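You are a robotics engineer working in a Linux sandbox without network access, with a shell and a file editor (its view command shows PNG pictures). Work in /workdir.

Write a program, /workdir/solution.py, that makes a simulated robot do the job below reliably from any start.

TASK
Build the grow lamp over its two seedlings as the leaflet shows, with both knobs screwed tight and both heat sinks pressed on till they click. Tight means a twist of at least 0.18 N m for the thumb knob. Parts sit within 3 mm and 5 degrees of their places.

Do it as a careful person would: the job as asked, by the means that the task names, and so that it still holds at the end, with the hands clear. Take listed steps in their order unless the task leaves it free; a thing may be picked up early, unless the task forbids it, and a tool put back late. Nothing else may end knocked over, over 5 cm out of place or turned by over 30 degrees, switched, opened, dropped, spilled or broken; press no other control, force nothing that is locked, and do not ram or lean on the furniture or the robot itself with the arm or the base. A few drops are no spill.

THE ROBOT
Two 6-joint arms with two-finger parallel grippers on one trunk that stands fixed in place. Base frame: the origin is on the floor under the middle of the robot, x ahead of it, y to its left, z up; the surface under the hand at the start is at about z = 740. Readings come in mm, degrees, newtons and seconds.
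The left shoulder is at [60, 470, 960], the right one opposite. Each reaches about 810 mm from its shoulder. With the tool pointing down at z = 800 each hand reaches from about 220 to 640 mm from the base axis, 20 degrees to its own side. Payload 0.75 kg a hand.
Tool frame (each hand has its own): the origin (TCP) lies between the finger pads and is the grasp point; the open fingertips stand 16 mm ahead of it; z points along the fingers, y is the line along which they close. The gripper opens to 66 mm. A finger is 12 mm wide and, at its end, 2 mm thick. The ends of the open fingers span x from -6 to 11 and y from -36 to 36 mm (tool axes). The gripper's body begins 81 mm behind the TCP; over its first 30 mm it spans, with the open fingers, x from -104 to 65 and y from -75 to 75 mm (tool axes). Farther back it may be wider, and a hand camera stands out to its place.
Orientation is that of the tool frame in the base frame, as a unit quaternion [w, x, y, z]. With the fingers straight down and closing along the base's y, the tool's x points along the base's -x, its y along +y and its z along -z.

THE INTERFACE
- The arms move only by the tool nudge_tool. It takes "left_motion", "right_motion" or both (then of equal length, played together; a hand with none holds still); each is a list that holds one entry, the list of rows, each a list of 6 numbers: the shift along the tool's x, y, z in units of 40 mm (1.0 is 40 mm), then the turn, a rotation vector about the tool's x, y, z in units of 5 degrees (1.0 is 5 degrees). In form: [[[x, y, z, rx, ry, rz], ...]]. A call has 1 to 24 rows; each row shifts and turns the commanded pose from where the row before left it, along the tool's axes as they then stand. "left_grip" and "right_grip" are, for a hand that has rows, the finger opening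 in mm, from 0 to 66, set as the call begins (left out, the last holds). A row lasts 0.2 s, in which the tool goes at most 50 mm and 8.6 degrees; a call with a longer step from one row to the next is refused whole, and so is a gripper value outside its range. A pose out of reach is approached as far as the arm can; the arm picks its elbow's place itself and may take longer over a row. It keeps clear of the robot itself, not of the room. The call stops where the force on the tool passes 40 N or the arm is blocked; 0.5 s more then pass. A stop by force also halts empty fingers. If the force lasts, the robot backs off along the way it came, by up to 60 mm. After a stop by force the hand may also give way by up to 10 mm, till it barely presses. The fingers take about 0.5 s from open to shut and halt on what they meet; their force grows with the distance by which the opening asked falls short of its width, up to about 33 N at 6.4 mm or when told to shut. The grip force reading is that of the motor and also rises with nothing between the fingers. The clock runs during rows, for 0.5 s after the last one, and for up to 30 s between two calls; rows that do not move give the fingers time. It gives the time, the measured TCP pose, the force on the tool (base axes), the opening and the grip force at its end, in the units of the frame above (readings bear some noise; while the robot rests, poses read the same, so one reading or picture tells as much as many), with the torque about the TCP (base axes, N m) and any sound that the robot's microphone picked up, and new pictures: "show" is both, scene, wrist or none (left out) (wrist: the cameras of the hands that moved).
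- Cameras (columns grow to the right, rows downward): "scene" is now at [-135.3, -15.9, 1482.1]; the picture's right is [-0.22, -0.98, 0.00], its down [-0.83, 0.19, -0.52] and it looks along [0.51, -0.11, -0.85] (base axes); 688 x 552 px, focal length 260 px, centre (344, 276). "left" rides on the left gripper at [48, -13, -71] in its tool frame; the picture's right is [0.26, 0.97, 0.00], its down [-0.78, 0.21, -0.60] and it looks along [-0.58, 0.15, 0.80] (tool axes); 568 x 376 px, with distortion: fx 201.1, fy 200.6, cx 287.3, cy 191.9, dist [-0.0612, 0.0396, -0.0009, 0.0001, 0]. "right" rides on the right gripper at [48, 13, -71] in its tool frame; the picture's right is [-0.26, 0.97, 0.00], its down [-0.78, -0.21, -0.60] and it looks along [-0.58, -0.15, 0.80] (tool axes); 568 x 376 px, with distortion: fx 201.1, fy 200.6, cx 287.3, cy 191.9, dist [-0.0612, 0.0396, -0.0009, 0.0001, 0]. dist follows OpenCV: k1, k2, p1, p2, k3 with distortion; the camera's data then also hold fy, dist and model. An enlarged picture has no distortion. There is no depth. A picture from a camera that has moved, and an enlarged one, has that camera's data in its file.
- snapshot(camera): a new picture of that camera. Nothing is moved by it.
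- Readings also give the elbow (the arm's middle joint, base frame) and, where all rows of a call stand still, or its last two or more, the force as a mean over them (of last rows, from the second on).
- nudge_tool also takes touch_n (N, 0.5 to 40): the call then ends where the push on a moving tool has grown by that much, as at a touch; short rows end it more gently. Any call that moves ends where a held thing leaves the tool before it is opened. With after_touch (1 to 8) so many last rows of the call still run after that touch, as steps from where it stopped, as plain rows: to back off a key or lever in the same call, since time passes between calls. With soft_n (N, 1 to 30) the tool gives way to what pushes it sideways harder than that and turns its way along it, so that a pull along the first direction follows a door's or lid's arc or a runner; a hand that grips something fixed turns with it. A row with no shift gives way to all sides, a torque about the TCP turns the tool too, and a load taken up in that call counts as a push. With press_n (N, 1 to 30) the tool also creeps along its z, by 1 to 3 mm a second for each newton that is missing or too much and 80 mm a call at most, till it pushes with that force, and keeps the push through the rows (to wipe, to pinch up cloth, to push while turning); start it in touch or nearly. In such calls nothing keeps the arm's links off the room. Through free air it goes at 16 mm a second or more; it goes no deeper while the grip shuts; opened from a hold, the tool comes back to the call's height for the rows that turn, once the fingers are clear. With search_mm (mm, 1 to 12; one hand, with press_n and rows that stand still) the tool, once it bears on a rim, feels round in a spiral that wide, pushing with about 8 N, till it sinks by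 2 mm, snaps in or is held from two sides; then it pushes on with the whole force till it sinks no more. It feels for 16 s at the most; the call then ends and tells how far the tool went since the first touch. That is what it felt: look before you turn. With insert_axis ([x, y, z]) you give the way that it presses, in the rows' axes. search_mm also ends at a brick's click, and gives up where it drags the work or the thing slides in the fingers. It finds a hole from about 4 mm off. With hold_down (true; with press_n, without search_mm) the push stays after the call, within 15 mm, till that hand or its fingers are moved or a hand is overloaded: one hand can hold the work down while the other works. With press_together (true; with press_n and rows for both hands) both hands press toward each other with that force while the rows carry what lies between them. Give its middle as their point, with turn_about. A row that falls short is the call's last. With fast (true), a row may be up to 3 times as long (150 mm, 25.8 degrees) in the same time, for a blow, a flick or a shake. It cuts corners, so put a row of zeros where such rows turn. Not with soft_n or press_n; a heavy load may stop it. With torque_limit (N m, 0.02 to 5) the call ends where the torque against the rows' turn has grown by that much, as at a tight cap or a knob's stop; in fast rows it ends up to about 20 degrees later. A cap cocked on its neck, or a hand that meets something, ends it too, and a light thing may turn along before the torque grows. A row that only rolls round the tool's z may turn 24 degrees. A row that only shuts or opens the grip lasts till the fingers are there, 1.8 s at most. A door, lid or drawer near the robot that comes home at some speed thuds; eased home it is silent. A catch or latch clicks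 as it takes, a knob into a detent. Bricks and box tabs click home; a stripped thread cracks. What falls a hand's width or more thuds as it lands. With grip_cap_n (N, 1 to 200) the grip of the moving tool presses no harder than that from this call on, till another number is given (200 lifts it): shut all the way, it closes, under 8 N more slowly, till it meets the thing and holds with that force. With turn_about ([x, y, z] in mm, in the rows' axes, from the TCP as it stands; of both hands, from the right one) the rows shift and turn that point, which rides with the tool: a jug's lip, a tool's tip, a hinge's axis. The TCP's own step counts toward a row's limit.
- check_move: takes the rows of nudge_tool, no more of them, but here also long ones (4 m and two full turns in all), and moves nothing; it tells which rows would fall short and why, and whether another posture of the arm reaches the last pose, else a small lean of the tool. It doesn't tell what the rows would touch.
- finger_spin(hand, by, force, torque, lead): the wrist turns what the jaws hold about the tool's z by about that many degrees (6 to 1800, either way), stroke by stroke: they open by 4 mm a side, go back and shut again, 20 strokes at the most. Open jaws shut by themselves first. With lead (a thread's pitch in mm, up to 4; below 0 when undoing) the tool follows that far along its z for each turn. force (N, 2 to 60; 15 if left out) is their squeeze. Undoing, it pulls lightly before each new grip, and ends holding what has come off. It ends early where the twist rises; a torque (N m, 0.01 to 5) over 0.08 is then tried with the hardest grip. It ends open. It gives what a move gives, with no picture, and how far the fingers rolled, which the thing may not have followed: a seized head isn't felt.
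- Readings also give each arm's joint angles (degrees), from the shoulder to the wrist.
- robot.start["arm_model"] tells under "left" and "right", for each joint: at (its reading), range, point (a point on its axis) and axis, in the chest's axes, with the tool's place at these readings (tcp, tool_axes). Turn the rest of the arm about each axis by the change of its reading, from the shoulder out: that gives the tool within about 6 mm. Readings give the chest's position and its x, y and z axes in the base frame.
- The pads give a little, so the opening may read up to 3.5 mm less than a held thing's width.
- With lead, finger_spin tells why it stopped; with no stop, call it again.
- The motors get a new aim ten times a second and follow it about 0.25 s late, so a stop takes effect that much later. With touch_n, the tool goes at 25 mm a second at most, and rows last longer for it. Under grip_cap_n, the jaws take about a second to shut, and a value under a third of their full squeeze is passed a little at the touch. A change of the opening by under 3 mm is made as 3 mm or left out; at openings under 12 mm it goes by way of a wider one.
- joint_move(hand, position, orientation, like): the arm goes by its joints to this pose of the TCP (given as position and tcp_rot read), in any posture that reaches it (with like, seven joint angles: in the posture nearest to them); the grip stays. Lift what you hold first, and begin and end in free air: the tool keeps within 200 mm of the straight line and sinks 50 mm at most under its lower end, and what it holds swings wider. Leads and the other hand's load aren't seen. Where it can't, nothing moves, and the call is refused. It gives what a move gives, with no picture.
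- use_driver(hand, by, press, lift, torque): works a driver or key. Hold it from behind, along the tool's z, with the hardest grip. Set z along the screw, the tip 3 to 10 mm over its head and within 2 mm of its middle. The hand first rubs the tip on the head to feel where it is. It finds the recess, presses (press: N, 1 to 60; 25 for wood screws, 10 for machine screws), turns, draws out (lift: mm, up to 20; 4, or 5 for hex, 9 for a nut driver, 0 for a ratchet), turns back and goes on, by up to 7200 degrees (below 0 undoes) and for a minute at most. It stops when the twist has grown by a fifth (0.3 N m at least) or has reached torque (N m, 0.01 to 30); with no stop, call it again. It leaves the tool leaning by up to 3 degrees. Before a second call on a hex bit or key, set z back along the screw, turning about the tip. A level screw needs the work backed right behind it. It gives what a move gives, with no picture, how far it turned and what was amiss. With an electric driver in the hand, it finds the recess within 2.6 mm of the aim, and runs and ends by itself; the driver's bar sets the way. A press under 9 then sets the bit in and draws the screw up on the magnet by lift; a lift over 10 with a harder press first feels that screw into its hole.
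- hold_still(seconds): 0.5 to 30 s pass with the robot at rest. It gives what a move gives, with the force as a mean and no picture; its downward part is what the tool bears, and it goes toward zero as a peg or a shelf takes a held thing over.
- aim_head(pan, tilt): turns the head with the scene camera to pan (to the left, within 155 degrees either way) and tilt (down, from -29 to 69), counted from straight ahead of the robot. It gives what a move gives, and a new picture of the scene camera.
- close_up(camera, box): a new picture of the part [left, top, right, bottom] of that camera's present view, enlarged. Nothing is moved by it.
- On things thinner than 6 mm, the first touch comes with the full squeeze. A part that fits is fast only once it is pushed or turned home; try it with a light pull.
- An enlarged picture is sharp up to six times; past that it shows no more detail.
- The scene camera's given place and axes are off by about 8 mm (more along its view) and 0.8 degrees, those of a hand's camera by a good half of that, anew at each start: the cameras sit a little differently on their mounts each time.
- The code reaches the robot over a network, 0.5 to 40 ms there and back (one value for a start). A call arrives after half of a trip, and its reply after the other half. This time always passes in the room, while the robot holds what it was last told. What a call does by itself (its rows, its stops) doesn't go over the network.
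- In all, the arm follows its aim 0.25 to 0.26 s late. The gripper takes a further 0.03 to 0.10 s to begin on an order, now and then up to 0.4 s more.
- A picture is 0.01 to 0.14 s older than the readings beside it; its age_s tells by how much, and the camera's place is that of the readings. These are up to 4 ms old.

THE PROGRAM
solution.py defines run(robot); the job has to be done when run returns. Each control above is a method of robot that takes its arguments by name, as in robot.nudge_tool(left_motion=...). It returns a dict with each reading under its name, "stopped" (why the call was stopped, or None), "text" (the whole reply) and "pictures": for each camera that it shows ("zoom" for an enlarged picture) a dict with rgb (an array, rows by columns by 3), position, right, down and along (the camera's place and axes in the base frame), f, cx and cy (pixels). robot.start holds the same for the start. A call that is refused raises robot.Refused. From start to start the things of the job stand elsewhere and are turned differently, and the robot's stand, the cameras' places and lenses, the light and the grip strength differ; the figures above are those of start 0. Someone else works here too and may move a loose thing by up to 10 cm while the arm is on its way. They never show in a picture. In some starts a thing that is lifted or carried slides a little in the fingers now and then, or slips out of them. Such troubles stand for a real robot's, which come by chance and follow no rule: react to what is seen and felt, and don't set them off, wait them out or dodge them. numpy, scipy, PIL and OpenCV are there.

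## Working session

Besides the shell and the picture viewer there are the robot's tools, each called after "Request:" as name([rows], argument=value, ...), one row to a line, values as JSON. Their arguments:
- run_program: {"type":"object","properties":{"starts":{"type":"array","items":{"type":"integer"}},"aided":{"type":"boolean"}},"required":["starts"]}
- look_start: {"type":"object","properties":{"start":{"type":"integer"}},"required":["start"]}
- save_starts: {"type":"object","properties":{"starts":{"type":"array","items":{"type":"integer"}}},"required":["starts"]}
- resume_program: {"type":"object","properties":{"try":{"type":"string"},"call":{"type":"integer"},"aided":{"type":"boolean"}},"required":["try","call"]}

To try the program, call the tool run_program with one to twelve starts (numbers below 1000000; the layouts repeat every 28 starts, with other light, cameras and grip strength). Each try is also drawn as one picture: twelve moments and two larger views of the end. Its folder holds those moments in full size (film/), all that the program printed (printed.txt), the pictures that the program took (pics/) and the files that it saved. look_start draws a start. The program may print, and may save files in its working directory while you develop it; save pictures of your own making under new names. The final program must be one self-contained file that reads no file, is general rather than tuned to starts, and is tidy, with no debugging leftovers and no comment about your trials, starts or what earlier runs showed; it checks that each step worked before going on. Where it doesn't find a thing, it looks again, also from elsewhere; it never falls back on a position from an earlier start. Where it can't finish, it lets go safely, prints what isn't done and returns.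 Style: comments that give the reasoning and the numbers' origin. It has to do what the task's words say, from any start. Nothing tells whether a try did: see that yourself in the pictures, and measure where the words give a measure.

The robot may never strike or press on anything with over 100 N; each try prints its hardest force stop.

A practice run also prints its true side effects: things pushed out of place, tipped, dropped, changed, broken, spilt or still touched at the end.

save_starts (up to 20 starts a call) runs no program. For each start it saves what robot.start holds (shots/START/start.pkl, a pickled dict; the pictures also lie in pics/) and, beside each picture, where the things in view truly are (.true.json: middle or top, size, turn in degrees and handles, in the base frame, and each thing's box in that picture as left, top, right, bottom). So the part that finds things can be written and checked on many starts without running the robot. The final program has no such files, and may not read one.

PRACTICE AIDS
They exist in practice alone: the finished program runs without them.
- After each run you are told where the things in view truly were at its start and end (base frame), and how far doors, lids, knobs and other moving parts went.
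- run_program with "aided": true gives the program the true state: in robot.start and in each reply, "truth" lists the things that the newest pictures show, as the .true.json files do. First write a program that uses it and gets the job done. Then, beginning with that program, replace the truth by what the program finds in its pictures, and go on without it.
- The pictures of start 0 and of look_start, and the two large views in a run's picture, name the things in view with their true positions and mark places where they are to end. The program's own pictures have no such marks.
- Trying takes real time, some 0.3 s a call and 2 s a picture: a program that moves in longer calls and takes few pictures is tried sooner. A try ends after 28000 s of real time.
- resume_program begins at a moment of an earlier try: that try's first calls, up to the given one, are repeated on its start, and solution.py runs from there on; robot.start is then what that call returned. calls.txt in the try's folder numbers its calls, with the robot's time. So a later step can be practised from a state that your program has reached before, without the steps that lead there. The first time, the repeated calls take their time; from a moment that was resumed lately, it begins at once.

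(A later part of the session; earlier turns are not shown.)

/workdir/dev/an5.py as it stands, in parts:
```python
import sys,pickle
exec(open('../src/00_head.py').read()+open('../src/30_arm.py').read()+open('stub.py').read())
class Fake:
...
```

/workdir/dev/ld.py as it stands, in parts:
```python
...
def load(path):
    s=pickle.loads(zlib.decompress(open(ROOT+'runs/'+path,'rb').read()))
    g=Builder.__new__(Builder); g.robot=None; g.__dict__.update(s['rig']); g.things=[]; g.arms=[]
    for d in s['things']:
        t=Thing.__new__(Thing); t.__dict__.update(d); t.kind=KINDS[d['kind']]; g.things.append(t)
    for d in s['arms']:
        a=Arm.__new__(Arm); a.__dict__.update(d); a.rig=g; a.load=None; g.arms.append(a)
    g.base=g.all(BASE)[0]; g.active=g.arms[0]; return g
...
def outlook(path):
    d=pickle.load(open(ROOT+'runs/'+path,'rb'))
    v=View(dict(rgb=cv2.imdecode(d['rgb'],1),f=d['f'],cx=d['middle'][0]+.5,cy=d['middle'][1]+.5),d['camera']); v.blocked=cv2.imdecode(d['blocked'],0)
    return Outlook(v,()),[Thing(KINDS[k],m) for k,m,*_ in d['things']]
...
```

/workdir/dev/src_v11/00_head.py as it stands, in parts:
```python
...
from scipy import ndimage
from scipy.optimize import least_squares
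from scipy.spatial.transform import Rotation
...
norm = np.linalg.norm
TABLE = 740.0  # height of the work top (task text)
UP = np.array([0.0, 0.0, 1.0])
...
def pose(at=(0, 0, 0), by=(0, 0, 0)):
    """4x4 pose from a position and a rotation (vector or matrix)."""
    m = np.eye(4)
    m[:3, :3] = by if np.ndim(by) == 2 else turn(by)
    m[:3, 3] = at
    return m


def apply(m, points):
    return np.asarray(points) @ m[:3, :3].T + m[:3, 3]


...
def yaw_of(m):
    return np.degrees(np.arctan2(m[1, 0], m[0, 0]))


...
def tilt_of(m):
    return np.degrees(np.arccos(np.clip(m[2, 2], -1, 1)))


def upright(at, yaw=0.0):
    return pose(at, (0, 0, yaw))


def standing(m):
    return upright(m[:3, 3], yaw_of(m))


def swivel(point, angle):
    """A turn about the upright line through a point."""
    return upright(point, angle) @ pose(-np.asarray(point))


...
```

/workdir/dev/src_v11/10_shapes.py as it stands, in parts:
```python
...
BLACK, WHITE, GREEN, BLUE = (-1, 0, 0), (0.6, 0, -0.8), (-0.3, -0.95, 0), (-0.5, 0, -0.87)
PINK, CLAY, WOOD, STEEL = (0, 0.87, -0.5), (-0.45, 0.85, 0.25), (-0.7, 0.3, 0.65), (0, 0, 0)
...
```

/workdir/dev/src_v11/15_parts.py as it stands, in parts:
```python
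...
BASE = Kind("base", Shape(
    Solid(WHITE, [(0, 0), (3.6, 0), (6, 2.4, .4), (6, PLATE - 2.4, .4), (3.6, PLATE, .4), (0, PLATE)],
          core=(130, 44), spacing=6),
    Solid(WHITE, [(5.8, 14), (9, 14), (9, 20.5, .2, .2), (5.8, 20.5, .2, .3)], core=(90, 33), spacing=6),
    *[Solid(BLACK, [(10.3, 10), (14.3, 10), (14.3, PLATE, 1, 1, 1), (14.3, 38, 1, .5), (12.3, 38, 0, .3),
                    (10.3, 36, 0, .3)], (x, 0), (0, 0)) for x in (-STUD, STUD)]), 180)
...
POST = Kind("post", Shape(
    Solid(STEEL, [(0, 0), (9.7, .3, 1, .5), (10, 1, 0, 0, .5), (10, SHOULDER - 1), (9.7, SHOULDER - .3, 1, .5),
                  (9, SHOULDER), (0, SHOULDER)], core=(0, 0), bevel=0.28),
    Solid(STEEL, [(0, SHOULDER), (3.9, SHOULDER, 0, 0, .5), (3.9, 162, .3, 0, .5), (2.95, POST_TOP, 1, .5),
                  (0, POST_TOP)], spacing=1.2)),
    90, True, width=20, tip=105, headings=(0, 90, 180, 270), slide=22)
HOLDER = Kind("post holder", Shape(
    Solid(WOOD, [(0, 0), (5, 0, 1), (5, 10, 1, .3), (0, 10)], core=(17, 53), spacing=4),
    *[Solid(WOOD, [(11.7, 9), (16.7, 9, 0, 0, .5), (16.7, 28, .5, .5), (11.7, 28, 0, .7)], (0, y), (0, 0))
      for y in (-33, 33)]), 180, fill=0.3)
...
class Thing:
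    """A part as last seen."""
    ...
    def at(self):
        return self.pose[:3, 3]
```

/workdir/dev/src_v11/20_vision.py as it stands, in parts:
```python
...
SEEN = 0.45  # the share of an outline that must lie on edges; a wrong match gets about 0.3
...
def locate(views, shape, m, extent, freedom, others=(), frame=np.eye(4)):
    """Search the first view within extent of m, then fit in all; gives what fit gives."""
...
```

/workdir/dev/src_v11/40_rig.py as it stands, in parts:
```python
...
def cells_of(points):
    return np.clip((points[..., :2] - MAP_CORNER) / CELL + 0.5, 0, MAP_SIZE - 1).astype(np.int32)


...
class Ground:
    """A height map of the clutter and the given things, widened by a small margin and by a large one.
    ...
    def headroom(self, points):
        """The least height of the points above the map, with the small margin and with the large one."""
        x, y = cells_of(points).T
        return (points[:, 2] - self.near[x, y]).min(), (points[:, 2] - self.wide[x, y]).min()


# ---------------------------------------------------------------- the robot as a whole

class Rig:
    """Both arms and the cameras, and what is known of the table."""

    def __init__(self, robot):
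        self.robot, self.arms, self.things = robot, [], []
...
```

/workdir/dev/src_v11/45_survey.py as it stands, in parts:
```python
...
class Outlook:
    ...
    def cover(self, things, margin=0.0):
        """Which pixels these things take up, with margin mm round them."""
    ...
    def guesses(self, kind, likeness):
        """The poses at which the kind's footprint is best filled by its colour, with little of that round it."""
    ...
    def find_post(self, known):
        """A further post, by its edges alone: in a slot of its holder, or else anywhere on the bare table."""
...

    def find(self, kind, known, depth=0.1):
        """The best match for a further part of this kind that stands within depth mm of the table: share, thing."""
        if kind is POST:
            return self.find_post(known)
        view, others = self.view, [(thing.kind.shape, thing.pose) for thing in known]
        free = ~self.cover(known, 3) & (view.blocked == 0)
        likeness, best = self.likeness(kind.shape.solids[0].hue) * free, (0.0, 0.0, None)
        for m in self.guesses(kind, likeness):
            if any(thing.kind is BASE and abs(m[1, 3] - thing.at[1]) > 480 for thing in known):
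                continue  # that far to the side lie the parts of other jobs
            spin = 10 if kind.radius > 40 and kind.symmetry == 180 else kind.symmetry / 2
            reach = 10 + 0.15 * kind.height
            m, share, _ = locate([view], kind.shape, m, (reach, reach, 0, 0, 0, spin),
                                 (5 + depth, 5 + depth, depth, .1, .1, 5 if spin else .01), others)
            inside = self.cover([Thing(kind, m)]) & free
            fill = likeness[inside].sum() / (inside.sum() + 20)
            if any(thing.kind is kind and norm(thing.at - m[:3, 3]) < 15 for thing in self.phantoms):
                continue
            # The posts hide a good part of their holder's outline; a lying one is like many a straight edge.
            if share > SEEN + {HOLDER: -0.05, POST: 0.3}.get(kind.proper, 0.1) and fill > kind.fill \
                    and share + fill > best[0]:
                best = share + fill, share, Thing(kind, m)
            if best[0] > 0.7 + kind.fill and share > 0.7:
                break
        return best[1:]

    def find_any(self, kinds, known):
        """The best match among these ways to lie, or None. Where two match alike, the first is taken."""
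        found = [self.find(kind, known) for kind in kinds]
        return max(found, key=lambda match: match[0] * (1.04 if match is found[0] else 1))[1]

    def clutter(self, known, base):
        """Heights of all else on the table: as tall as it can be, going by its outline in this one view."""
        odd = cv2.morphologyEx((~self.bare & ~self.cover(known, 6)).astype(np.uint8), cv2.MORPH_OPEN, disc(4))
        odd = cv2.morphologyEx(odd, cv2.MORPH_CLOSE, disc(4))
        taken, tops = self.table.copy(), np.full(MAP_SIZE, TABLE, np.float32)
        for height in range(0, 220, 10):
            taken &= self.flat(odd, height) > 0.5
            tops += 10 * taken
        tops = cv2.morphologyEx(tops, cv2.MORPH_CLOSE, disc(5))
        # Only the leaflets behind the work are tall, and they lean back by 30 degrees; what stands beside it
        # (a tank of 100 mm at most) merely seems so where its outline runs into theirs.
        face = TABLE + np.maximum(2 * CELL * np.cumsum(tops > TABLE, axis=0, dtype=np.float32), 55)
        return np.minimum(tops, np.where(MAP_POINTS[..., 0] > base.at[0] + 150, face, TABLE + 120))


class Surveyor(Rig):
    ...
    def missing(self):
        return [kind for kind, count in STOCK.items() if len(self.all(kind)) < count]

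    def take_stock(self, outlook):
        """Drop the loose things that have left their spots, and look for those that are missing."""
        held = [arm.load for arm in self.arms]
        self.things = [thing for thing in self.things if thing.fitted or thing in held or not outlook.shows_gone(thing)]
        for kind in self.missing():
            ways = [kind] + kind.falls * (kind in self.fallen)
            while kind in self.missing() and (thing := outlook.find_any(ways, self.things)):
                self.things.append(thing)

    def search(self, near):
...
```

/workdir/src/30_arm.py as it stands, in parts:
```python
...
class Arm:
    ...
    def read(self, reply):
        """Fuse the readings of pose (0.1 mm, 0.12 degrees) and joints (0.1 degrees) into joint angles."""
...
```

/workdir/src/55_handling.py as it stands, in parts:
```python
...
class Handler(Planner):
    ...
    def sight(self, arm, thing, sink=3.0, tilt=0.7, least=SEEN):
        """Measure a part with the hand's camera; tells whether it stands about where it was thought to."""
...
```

```bash
cd /workdir && python3 - <<'E'
import pickle,numpy as np
L=pickle.load(open('/workdir/runs/038_start80/log.pkl','rb'))
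for n in [*range(80,87),*range(104,109),*range(122,127),*range(141,146)]:
    name,k,r,arms=L[n-1]
    if 'left_position' not in r: continue
    print(n,name,len(k.get('left_motion',[[]])[0]),k.get('left_grip'),k.get('grip_cap_n'),r['time'],r['left_position'],r['left_finger_gap'],r['left_finger_force'],r['left_force'],(r['stopped'] or '')[:40],r.get('heard'))
E
grep -v -E "stock#.*gone \(\) new \(\)" runs/038_start79/out.txt | awk '/DROPPED/{c=1} c' | head -48 | cut -c1-170
```

```text
80 nudge_tool 7 66.0 None 150.6 [290.3, 331.6, 792.8] 66.1 0.1 [1.8, -1.2, 4.0]  None
81 nudge_tool 2 66.0 None 151.5 [290.2, 331.6, 789.1] 66.1 0.0 [2.2, -1.2, 4.6]  None
82 nudge_tool 4 0.0 15 153.7 [289.3, 331.9, 788.0] 51.8 13.6 [-0.4, 1.7, 6.2]  None
83 nudge_tool 5 0.0 None 155.2 [288.7, 332.1, 816.4] 51.8 13.2 [-2.1, 0.2, -8.1]  None
84 nudge_tool 5 0.0 None 157.1 [301.5, 321.1, 892.8] 51.8 13.8 [-5.2, 3.8, -1.9]  None
85 nudge_tool 2 61.8 None 158.0 [348.6, 277.1, 902.3] 61.6 0.1 [-6.1, 5.0, -2.1]  thud
86 nudge_tool 4 0.0 200 159.8 [349.5, 275.8, 902.3] 0.0 23.7 [-5.6, 4.1, -0.7]  thud, thud, thud
104 nudge_tool 7 66.0 None 202.4 [391.8, 367.3, 792.8] 65.8 0.0 [2.5, -2.0, 3.4]  None
105 nudge_tool 2 66.0 None 203.4 [391.9, 367.7, 789.4] 65.8 0.1 [2.9, -0.7, 3.6]  None
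106 nudge_tool 4 0.0 15 205.5 [391.5, 368.3, 788.3] 51.8 13.5 [-0.3, 0.6, 5.2]  None
107 nudge_tool 5 0.0 None 208.0 [392.4, 368.7, 819.0] 22.0 0.0 [3.4, -0.8, 1.1] stopped in row 5 (left hand): the held t None
108 hold_still 0 None None 209.5 [392.4, 369.1, 818.9] 16.1 14.9 [2.7, -1.9, 2.2]  None
122 nudge_tool 7 66.0 None 231.7 [402.3, 375.9, 793.7] 66.1 0.0 [2.0, -1.4, 3.1]  None
123 nudge_tool 2 66.0 None 232.6 [401.0, 376.2, 790.0] 66.1 0.0 [1.1, -1.2, 3.1]  None
124 nudge_tool 4 0.0 15 234.5 [401.0, 376.5, 788.6] 52.1 14.1 [-4.3, 1.3, 3.2]  None
125 nudge_tool 5 0.0 None 236.6 [402.1, 377.1, 817.5] 27.6 0.1 [3.1, -1.5, 1.2] stopped in row 5 (left hand): the held t None
126 hold_still 0 None None 238.1 [402.3, 377.6, 817.4] 16.8 14.6 [3.1, -0.4, 3.4]  None
141 nudge_tool 7 66.0 None 261.6 [395.0, 378.3, 792.5] 65.8 0.1 [3.8, -0.1, 3.7]  None
142 nudge_tool 2 66.0 None 262.5 [395.1, 378.3, 788.2] 65.8 0.0 [0.6, -0.4, 3.3]  None
143 nudge_tool 4 0.0 15 264.4 [395.6, 378.4, 788.0] 51.4 13.6 [-3.4, 0.6, 3.4]  None
144 nudge_tool 5 0.0 None 265.9 [395.0, 378.7, 817.0] 51.4 13.1 [-1.4, 0.0, -7.0]  None
145 nudge_tool 15 0.0 None 269.8 [412.1, 116.5, 848.9] 51.4 13.1 [1.2, -2.3, 3.2]  None
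  56   117     DROPPED saucer [376.  43. 846.]
  56   117     TROUBLE forced drop
  56   117   recover
  58   120     survey [441.15  39.32 871.48]
  68   134       fit#43 saucer 0.61 [362.71  49.7  740.01] yaw 92.1 tilt 0.0 d [ 2.2 -2.7  0.  -0.   0.   2.1]
  68   134       fit#44 saucer 0.31 [368.69 -52.39 740.  ] yaw 95.0 tilt 0.0 d [-17.4 -11.2   0.   -0.   -0.    5. ]
  68   134       fit#45 saucer 0.33 [360.02 142.91 740.  ] yaw 90.9 tilt 0.0 d [ 15.4 -12.5  -0.   -0.   -0.    0.9]
  68   134       stock#4 gone () new (saucer[363  50 740]) missing ()
  69   134   LANDED [([357.0, 50.0, 767.0], 17)] thinks (saucer[363  50 740])
  69   134   plan saucer[363  50 740] place[446  38 754] -> (1.77,L,(270,0,0),place[446  38 754],(270,0,0))
  69   134   pick L saucer[363  50 740] (270,0,0)
  71   138     fit#46 saucer 0.50 [362.46  47.67 741.98] yaw 91.0 tilt 0.1 d [-2.   0.3  2.   0.   0.1 -1. ]
  71   138     forget saucer[363  50 740]
  71   138     survey [362.71  49.7  740.01]
  81   152       fit#47 saucer 0.68 [361.01  49.59 740.01] yaw 91.0 tilt 0.0 d [ 2.1 -1.   0.  -0.   0.   1. ]
  81   152       fit#48 saucer 0.36 [366.57 -52.39 740.  ] yaw 93.6 tilt 0.0 d [-17.4  -9.1   0.   -0.   -0.    3.6]
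  81   152       fit#49 saucer 0.34 [360.04 111.98 740.  ] yaw 90.9 tilt 0.0 d [-15.5 -12.5   0.    0.   -0.    0.9]
  81   152       stock#6 gone () new (saucer[361  50 740]) missing ()
  81   152   -> False
  81   152   plan saucer[361  50 740] place[446  38 754] -> (1.76,L,(270,0,0),place[446  38 754],(270,0,0))
  81   152   pick L saucer[361  50 740] (270,0,0)
  83   157     fit#50 saucer 0.55 [362.75  47.62 741.97] yaw 91.0 tilt 0.1 d [-2.  -1.7  2.   0.   0.1 -0. ]
  88   164   put L place[446  38 754] (270,0,0)
  90   168     fit#51 saucer 0.55 [469.76  42.9  775.65] yaw 97.1 tilt 2.0 d [-0.1  0.6 -1.7 -0.1 -1.7  0.4]
  90   168     fit#52 saucer 0.52 [470.09  42.3  773.45] yaw 97.1 tilt 2.1 d [-0.5  1.3  1.1 -0.1 -1.8  0.4]
  90   168     fit#53 saucer 0.57 [469.59  42.28 781.56] yaw 97.1 tilt 3.7 d [ 1.7  1.2 -0.8 -0.   3.9  0.3]
  90   168     fit#54 saucer 0.58 [469.6   42.94 774.86] yaw 97.1 tilt 3.8 d [-0.6  0.6 -2.6 -0.3  4.5  0.4]
  90   168     fit#55 saucer 0.56 [469.69  42.3  773.58] yaw 97.1 tilt 4.8 d [-1.3  1.3  1.1 -0.2  3.5  0.4]
  90   168     fit#56 saucer 0.49 [468.78  43.85 778.98] yaw 97.0 tilt 5.1 d [ 0.1 -0.5 -3.5  0.2  3.1  0.3]
  90   168     fit#57 saucer 0.59 [470.07  42.4  781.28] yaw 97.1 tilt 8.7 d [ 3.3  1.3  3.7 -0.3  1.   0.3]
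  90   168     fit#58 saucer 0.53 [470.64  42.59 773.58] yaw 97.0 tilt 5.6 d [ 2.2  1.   1.1  0.1 -2.2  0.3]
  90   168     fit#59 saucer 0.70 [470.39  42.37 782.5 ] yaw 97.1 tilt 11.3 d [ 2.9  1.3 -0.1 -0.2  3.5  0.3]
  91   168     fit#60 base 0.91 [446.6   37.91 740.4 ] yaw 96.5 tilt 0.2 d [-0.4 -0.8  0.4 -0.  -0.2 -0.1]
  93   172       TROUBLE the left hand would have to go beyond its reach
  93   172   recover
  94   174     put L spot[363  48 742] (270,0,0)
  97   178       fit#61 saucer 0.82 [355.36  51.45 752.61] yaw 91.2 tilt 3.1 d [ 0.3  0.1  1.4  0.1  4.4 -0.2]
 100   181       TROUBLE the saucer does not come down on the table
 100   181   recover
 102   185     put L spot[363  48 742] (270,0,0)
 104   186       fit#62 saucer 0.82 [362.5   50.34 758.68] yaw 92.1 tilt 4.6 d [ 0.2  0.   0.5 -0.2  5.   1. ]
 108   191     let_go L saucer
 112   195     fit#63 saucer 0.83 [354.57  43.04 741.66] yaw 98.0 tilt 0.3 d [-0.3  8.3 -5.8  0.1 -0.4  6.8]
 112   195     survey [367.02  46.21 773.39]
 120   201   plan saucer[355  43 742] place[447  38 755] -> (inf,R,None,place[447  38 755],None)
 120   201   make_room (saucer[355  43 742])
 120   201     TROUBLE no grip reaches the saucer
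 120   201   recover
```

```bash
cd /workdir && python3 - <<'E'
def sub(p,a,b):
    s=open(p).read(); assert s.count(a)==1,(p,a,s.count(a)); open(p,'w').write(s.replace(a,b))
sub('src/00_head.py','import least_squares','import least_squares, linprog')
sub('src/00_head.py','''def swivel(''','''def stance(m):
    """How a part at m is taken to stand: a tilt of a few degrees is more likely an error of sight."""
    return m if tilt_of(m) > 5 else standing(m)


def swivel(''')
sub('src/40_rig.py','''        return (points[:, 2] - self.near[x, y]).min(), (points[:, 2] - self.wide[x, y]).min()
''','''        return (points[:, 2] - self.near[x, y]).min(), (points[:, 2] - self.wide[x, y]).min()

    def rest(self, kind, m):
        """How a part that falls at m comes to lie: on the plane over all that is under it with the lowest middle."""
        under = np.linspace(0, 0.9 * kind.shape.hull[::5] * (1, 1, 0), 10).reshape(-1, 3)
        tops = self.tops[tuple(cells_of(apply(standing(m), under)).T)]
        a, b, height = linprog(UP, -(under + UP), -tops, bounds=[(-1, 1), (-1, 1), (0, None)]).x
        return upright((*m[:2, 3], height), yaw_of(m)) @ pose(by=np.degrees(np.arctan((b, -a, 0))))
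''')
s=open('src/45_survey.py').read()
old=s[s.index("    def find(self, kind"):s.index("    def clutter(self")]
new='''    def find(self, kind, known, depth=0.1, bed=()):
        """The best match for a further part of this kind: share, thing.

        It stands within depth mm of the table, or else it lies propped on the things given as its bed.
        """
        if kind is POST:
            return (0.0, None) if bed else self.find_post(known)
        view, others, hue = self.view, [(thing.kind.shape, thing.pose) for thing in known], kind.shape.solids[0].hue
        # A part shows up against its bed, unless their colours are alike.
        alike = (WHITE, STEEL) if hue in (WHITE, STEEL) else (hue,)
        free = (view.blocked == 0) & ~self.cover(
            [thing for thing in known if thing not in bed or thing.kind.shape.solids[0].hue in alike], 3)
        likeness, ground, best = self.likeness(hue) * free, Ground(TABLE, bed), (0.0, 0.0, None)
        spin = 10 if kind.radius > 40 and kind.symmetry == 180 else kind.symmetry / 2
        reach = 25 if bed else 10 + 0.15 * kind.height
        freedom = (5, 5, 3, 3, 3) if bed else (5 + depth, 5 + depth, depth, .1, .1)
        for m in self.guesses(kind, likeness):
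            if any(thing.kind is BASE and abs(m[1, 3] - thing.at[1]) > 480 for thing in known):
                continue  # that far to the side lie the parts of other jobs
            # Where it lies decides on its height and tilt, and those shift its picture: so it takes some rounds.
            for _ in range(3 if bed else 1):
                m, share, _ = locate([view], kind.shape, ground.rest(kind, m) if bed else m,
                                     (reach, reach, 0, 0, 0, spin), (*freedom, 5 if spin else .01), others)
            inside = self.cover([Thing(kind, m)]) & free
            fill = likeness[inside].sum() / (inside.sum() + 20)
            if any(thing.kind is kind and norm(thing.at - m[:3, 3]) < 15 for thing in self.phantoms):
                continue
            # The posts hide a good part of their holder's outline; a lying one is like many a straight edge.
            if share > SEEN + {HOLDER: -0.05, POST: 0.3}.get(kind.proper, 0.1) and fill > kind.fill \\
                    and share + fill > best[0]:
                best = share + fill, share, Thing(kind, m)
            if best[0] > 0.7 + kind.fill and share > 0.7:
                break
        return best[1:]

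    def find_fallen(self, kind, known):
        """The best match among all the ways in which a part may lie after a fall, or None."""
        found = [self.find(way, known) for way in (kind, *kind.falls)]
        if max(share for share, _ in found) < 0.8:
            bed = [thing for thing in known if thing.kind.height < 50 and thing.at[2] < TABLE + 20]
            found += [self.find(way, known, bed=bed) for way in (kind, *kind.falls)]
        # Of two that match alike, the plainer is taken: upright before lying, and flat before propped.
        return max(found, key=lambda match: match[0] - 0.03 * (match is not found[0])
                   - 0.05 * (match in found[1 + len(kind.falls):]))[1]

'''
s=s.replace(old,new)
a='''            ways = [kind] + kind.falls * (kind in self.fallen)
            while kind in self.missing() and (thing := outlook.find_any(ways, self.things)):
                self.things.append(thing)
'''
b='''            while kind in self.missing() and (thing := outlook.find_fallen(kind, self.things) if kind in self.fallen
                                              else outlook.find(kind, self.things)[1]):
                self.things.append(thing)
'''
assert a in s
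open('src/45_survey.py','w').write(s.replace(a,b))
E
cat dev/st.py; sed -n 1,30p dev/dt.py | cut -c1-220; grep -n "WHITE" src/10_shapes.py; grep -E "LANDED|DROPPED|stock#[3-9]" runs/038_start{78,81}/out.txt | cut -c1-150
```

```text
exec(open('/workdir/dev/ld.py').read())
ims=[cv2.imdecode(pickle.load(open(ROOT+'runs/'+p,'rb'))['rgb'],1)[...,::-1] for p in sys.argv[1:]]
ims=[cv2.resize(im,(1400,int(1400*im.shape[0]/im.shape[1]))) if len(ims)==1 else cv2.resize(im,(1000,int(1000*im.shape[0]/im.shape[1]))) for im in ims]
cv2.imwrite(ROOT+'pics/a.png',np.vstack(ims))
__name__='x'; exec(open('/workdir/dev/dv.py').read())
def kname(k): return '%s/%d'%(k.name,round(tilt_of(k.shape.frame)))
def thing_of(t):
    k=NAMES[t['name']]; c=np.array(t['centre'])
    if t['tilt']<30: return Thing(k,upright((*c[:2],t['foot_top_z'][0]),t['yaw']))
    return Thing(min(k.falls,key=lambda f:abs(tilt_of(f.shape.frame)-t['tilt'])),upright((*c[:2],TABLE)))
for d in D:
    T=[t for t in d['truth'] if t['centre'][2]>700]
    for vi,v in enumerate(d['V']):
        o=Outlook(v,())
        known=[Thing(KINDS[k],m) for k,m in d['things'] if KINDS[k] not in SMALL]
        for t in T:
            k=NAMES[t['name']]; c=np.array(t['centre'])
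            if k not in SMALL or not v.open_at(v.pixels(c[None]))[0] or (len(sys.argv)>1 and not any(a in k.name for a in sys.argv[1:])): continue
            # mask the twin by a generous upright stand-in
            twins=[Thing(Kind('x',Shape(Solid(BLACK,[(0,0),(r,0),(r,h),(0,h)]))),upright((*u['centre'][:2],TABLE))) for u in T if u is not t and u['name']==t['name'] for r,h in [(min(30,NAMES[u['name']].radius*1.1),u['fo
            t0=time.time(); R=[o.find(w,known+twins) if w is not POST or vi==0 else (0,None) for w in [k]+k.falls]
            best=max(R,key=lambda m:m[0]+.08*(m is R[0])*bool(m[1]))[1]
            ok=best and best.kind is thing_of(t).kind and norm(best.at[:2]-c[:2])<22
            print('  ' if ok else 'XX',D.index(d) if 0 else '',vi,t['name'],t['tilt'],c[:2],' '.join('%d:%.2f%s'%(round(tilt_of(w.shape.frame)),s,'' if not x or norm(x.at[:2]-c[:2])<22 else '*') for w,(s,x) in zip([k]+k.
5:BLACK, WHITE, GREEN, BLUE = (-1, 0, 0), (0.6, 0, -0.8), (-0.3, -0.95, 0), (-0.5, 0, -0.87)
runs/038_start78/out.txt:  57   124     DROPPED saucer [427.  83. 846.]
runs/038_start78/out.txt:  67   133       stock#3 gone () new () missing (saucer)
runs/038_start78/out.txt:  69   140       stock#4 gone () new () missing (saucer)
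runs/038_start78/out.txt:  72   150       stock#5 gone () new () missing (saucer)
runs/038_start78/out.txt:  75   159       stock#6 gone () new () missing (saucer)
runs/038_start78/out.txt:  78   168       stock#7 gone () new () missing (saucer)
runs/038_start78/out.txt:  81   177       stock#8 gone () new () missing (saucer)
runs/038_start78/out.txt:  84   186       stock#9 gone () new () missing (saucer)
runs/038_start78/out.txt:  96   216   LANDED [([432.0, 86.0, 778.0], 0)] thinks ()
runs/038_start78/out.txt: 152   333       stock#30 gone () new () missing (saucer)
runs/038_start78/out.txt: 155   342       stock#31 gone () new () missing (saucer)
runs/038_start78/out.txt: 157   346       stock#32 gone () new () missing (saucer)
runs/038_start78/out.txt: 160   356       stock#33 gone () new () missing (saucer)
runs/038_start78/out.txt: 163   365       stock#34 gone () new () missing (saucer)
runs/038_start78/out.txt: 166   374       stock#35 gone () new () missing (saucer)
runs/038_start78/out.txt: 176   383       stock#36 gone () new () missing (saucer)
runs/038_start78/out.txt: 178   391       stock#37 gone () new () missing (saucer)
runs/038_start78/out.txt: 181   400       stock#38 gone () new () missing (saucer)
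runs/038_start78/out.txt: 183   403       stock#39 gone () new () missing (saucer)
runs/038_start78/out.txt: 186   412       stock#40 gone () new () missing (saucer)
runs/038_start78/out.txt: 188   416       stock#41 gone () new () missing (saucer)
runs/038_start78/out.txt: 191   425       stock#42 gone () new () missing (saucer)
runs/038_start78/out.txt: 193   428       stock#43 gone () new () missing (saucer)
runs/038_start78/out.txt: 196   438       stock#44 gone () new () missing (saucer)
runs/038_start78/out.txt: 198   443       stock#45 gone () new () missing (saucer)
runs/038_start78/out.txt: 200   447       stock#46 gone () new () missing (saucer)
runs/038_start81/out.txt:  58   117     DROPPED saucer [ 466. -103.  830.]
runs/038_start81/out.txt:  68   125       stock#3 gone () new () missing (saucer)
runs/038_start81/out.txt:  70   132       stock#4 gone () new () missing (saucer)
runs/038_start81/out.txt:  73   143       stock#5 gone () new () missing (saucer)
runs/038_start81/out.txt:  76   153       stock#6 gone () new () missing (saucer)
runs/038_start81/out.txt:  79   162       stock#7 gone () new () missing (saucer)
runs/038_start81/out.txt:  81   166       stock#8 gone () new () missing (saucer)
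runs/038_start81/out.txt:  84   177       stock#9 gone () new () missing (saucer)
runs/038_start81/out.txt:  95   205   LANDED [([488.0, -101.0, 777.0], 31)] thinks ()
runs/038_start81/out.txt: 154   339       stock#30 gone () new () missing (saucer)
runs/038_start81/out.txt: 157   349       stock#31 gone () new () missing (saucer)
runs/038_start81/out.txt: 160   359       stock#32 gone () new () missing (saucer)
runs/038_start81/out.txt: 163   368       stock#33 gone () new () missing (saucer)
runs/038_start81/out.txt: 166   378       stock#34 gone () new () missing (saucer)
runs/038_start81/out.txt: 168   381       stock#35 gone () new () missing (saucer)
runs/038_start81/out.txt: 178   389       stock#36 gone () new () missing (saucer)
runs/038_start81/out.txt: 180   394       stock#37 gone () new () missing (saucer)
runs/038_start81/out.txt: 182   398       stock#38 gone () new () missing (saucer)
runs/038_start81/out.txt: 184   402       stock#39 gone () new () missing (saucer)
runs/038_start81/out.txt: 187   412       stock#40 gone () new () missing (saucer)
runs/038_start81/out.txt: 190   421       stock#41 gone () new () missing (saucer)
runs/038_start81/out.txt: 193   432       stock#42 gone () new () missing (saucer)
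runs/038_start81/out.txt: 195   435       stock#43 gone () new () missing (saucer)
runs/038_start81/out.txt: 198   444       stock#44 gone () new () missing (saucer)
runs/038_start81/out.txt: 201   454       stock#45 gone () new () missing (saucer)
runs/038_start81/out.txt: 204   464       stock#46 gone () new () missing (saucer)
```

```bash
cd /workdir; ls src dev | head -100; diff -ru dev/src_v11 src; wc -l src/*.py
```

```text
dev:
acc.py
an3.py
an5.py
an6.py
an7.py
b1.py
base.py
clutter28.pkl
d1.py
d2.py
d3.py
d4.py
d5.py
d6.py
data.py
dr.py
dt.py
dv.py
e1.py
e2.py
e3.py
e4.py
e5.py
e6.py
e_body.py
e_drop.py
e_right.py
f1.py
f2.py
f3.py
f4.py
geo1.py
geo2.py
h1.py
h2.py
h3.py
id2.py
id3.py
joints.py
k1.py
kf.py
kin0.py
lag.py
ld.py
lg.py
lib0.py
p1.py
p2.py
p3.py
poses1.pkl
q.py
rect.py
s1.py
sheet.py
show.py
sid.py
sid2.py
slides.py
sm.sh
sp.py
src_v1
src_v10
src_v11
src_v2
src_v3
src_v4
src_v5
src_v6
src_v7
src_v8
src_v9
st.py
st1.py
stub.py
sv.py
t1.py
t2.py
t3.py
t4.py
taps.py
tw.py
vis0.py
wrap.py
x9.py
x_askew.py
x_id.py
x_knob.py
x_probe.py

src:
00_head.py
10_shapes.py
15_parts.py
20_vision.py
30_arm.py
40_rig.py
45_survey.py
50_plan.py
55_handling.py
diff -ru dev/src_v11/00_head.py src/00_head.py
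--- dev/src_v11/00_head.py	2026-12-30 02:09:56.806256232 +0000
+++ src/00_head.py	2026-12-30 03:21:09.401148675 +0000
@@ -4,7 +4,7 @@
 import cv2
 import numpy as np
 from scipy import ndimage
-from scipy.optimize import least_squares
+from scipy.optimize import least_squares, linprog
 from scipy.spatial.transform import Rotation
 
 inv = np.linalg.inv
@@ -68,6 +68,11 @@
     return upright(m[:3, 3], yaw_of(m))
 
 
+def stance(m):
+    """How a part at m is taken to stand: a tilt of a few degrees is more likely an error of sight."""
+    return m if tilt_of(m) > 5 else standing(m)
+
+
 def swivel(point, angle):
     """A turn about the upright line through a point."""
     return upright(point, angle) @ pose(-np.asarray(point))
diff -ru dev/src_v11/40_rig.py src/40_rig.py
--- dev/src_v11/40_rig.py	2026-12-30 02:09:56.806180321 +0000
+++ src/40_rig.py	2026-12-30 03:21:09.404687340 +0000
@@ -34,6 +34,13 @@
         x, y = cells_of(points).T
         return (points[:, 2] - self.near[x, y]).min(), (points[:, 2] - self.wide[x, y]).min()
 
+    def rest(self, kind, m):
+        """How a part that falls at m comes to lie: on the plane over all that is under it with the lowest middle."""
+        under = np.linspace(0, 0.9 * kind.shape.hull[::5] * (1, 1, 0), 10).reshape(-1, 3)
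+        tops = self.tops[tuple(cells_of(apply(standing(m), under)).T)]
+        a, b, height = linprog(UP, -(under + UP), -tops, bounds=[(-1, 1), (-1, 1), (0, None)]).x
+        return upright((*m[:2, 3], height), yaw_of(m)) @ pose(by=np.degrees(np.arctan((b, -a, 0))))
+
 
 # ---------------------------------------------------------------- the robot as a whole
 
diff -ru dev/src_v11/45_survey.py src/45_survey.py
--- dev/src_v11/45_survey.py	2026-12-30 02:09:56.806334362 +0000
+++ src/45_survey.py	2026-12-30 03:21:09.405789301 +0000
@@ -88,20 +88,29 @@
                     return share, Thing(POST, m)
         return 0.0, None
 
-    def find(self, kind, known, depth=0.1):
-        """The best match for a further part of this kind that stands within depth mm of the table: share, thing."""
+    def find(self, kind, known, depth=0.1, bed=()):
+        """The best match for a further part of this kind: share, thing.
+
+        It stands within depth mm of the table, or else it lies propped on the things given as its bed.
+        """
         if kind is POST:
-            return self.find_post(known)
-        view, others = self.view, [(thing.kind.shape, thing.pose) for thing in known]
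-        free = ~self.cover(known, 3) & (view.blocked == 0)
-        likeness, best = self.likeness(kind.shape.solids[0].hue) * free, (0.0, 0.0, None)
+            return (0.0, None) if bed else self.find_post(known)
+        view, others, hue = self.view, [(thing.kind.shape, thing.pose) for thing in known], kind.shape.solids[0].hue
+        # A part shows up against its bed, unless their colours are alike.
+        alike = (WHITE, STEEL) if hue in (WHITE, STEEL) else (hue,)
+        free = (view.blocked == 0) & ~self.cover(
+            [thing for thing in known if thing not in bed or thing.kind.shape.solids[0].hue in alike], 3)
+        likeness, ground, best = self.likeness(hue) * free, Ground(TABLE, bed), (0.0, 0.0, None)
+        spin = 10 if kind.radius > 40 and kind.symmetry == 180 else kind.symmetry / 2
+        reach = 25 if bed else 10 + 0.15 * kind.height
+        freedom = (5, 5, 3, 3, 3) if bed else (5 + depth, 5 + depth, depth, .1, .1)
         for m in self.guesses(kind, likeness):
             if any(thing.kind is BASE and abs(m[1, 3] - thing.at[1]) > 480 for thing in known):
                 continue  # that far to the side lie the parts of other jobs
-            spin = 10 if kind.radius > 40 and kind.symmetry == 180 else kind.symmetry / 2
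-            reach = 10 + 0.15 * kind.height
-            m, share, _ = locate([view], kind.shape, m, (reach, reach, 0, 0, 0, spin),
-                                 (5 + depth, 5 + depth, depth, .1, .1, 5 if spin else .01), others)
+            # Where it lies decides on its height and tilt, and those shift its picture: so it takes some rounds.
+            for _ in range(3 if bed else 1):
+                m, share, _ = locate([view], kind.shape, ground.rest(kind, m) if bed else m,
+                                     (reach, reach, 0, 0, 0, spin), (*freedom, 5 if spin else .01), others)
             inside = self.cover([Thing(kind, m)]) & free
             fill = likeness[inside].sum() / (inside.sum() + 20)
             if any(thing.kind is kind and norm(thing.at - m[:3, 3]) < 15 for thing in self.phantoms):
@@ -114,10 +123,15 @@
                 break
         return best[1:]
 
-    def find_any(self, kinds, known):
-        """The best match among these ways to lie, or None. Where two match alike, the first is taken."""
-        found = [self.find(kind, known) for kind in kinds]
-        return max(found, key=lambda match: match[0] * (1.04 if match is found[0] else 1))[1]
+    def find_fallen(self, kind, known):
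+        """The best match among all the ways in which a part may lie after a fall, or None."""
+        found = [self.find(way, known) for way in (kind, *kind.falls)]
+        if max(share for share, _ in found) < 0.8:
+            bed = [thing for thing in known if thing.kind.height < 50 and thing.at[2] < TABLE + 20]
+            found += [self.find(way, known, bed=bed) for way in (kind, *kind.falls)]
+        # Of two that match alike, the plainer is taken: upright before lying, and flat before propped.
+        return max(found, key=lambda match: match[0] - 0.03 * (match is not found[0])
+                   - 0.05 * (match in found[1 + len(kind.falls):]))[1]
 
     def clutter(self, known, base):
         """Heights of all else on the table: as tall as it can be, going by its outline in this one view."""
@@ -160,8 +174,8 @@
         held = [arm.load for arm in self.arms]
         self.things = [thing for thing in self.things if thing.fitted or thing in held or not outlook.shows_gone(thing)]
         for kind in self.missing():
-            ways = [kind] + kind.falls * (kind in self.fallen)
-            while kind in self.missing() and (thing := outlook.find_any(ways, self.things)):
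+            while kind in self.missing() and (thing := outlook.find_fallen(kind, self.things) if kind in self.fallen
+                                              else outlook.find(kind, self.things)[1]):
                 self.things.append(thing)
 
     def search(self, near):
   102 src/00_head.py
   147 src/10_shapes.py
   177 src/15_parts.py
   172 src/20_vision.py
   200 src/30_arm.py
   242 src/40_rig.py
   242 src/45_survey.py
   243 src/50_plan.py
   266 src/55_handling.py
   319 src/60_job.py
  2110 total
```

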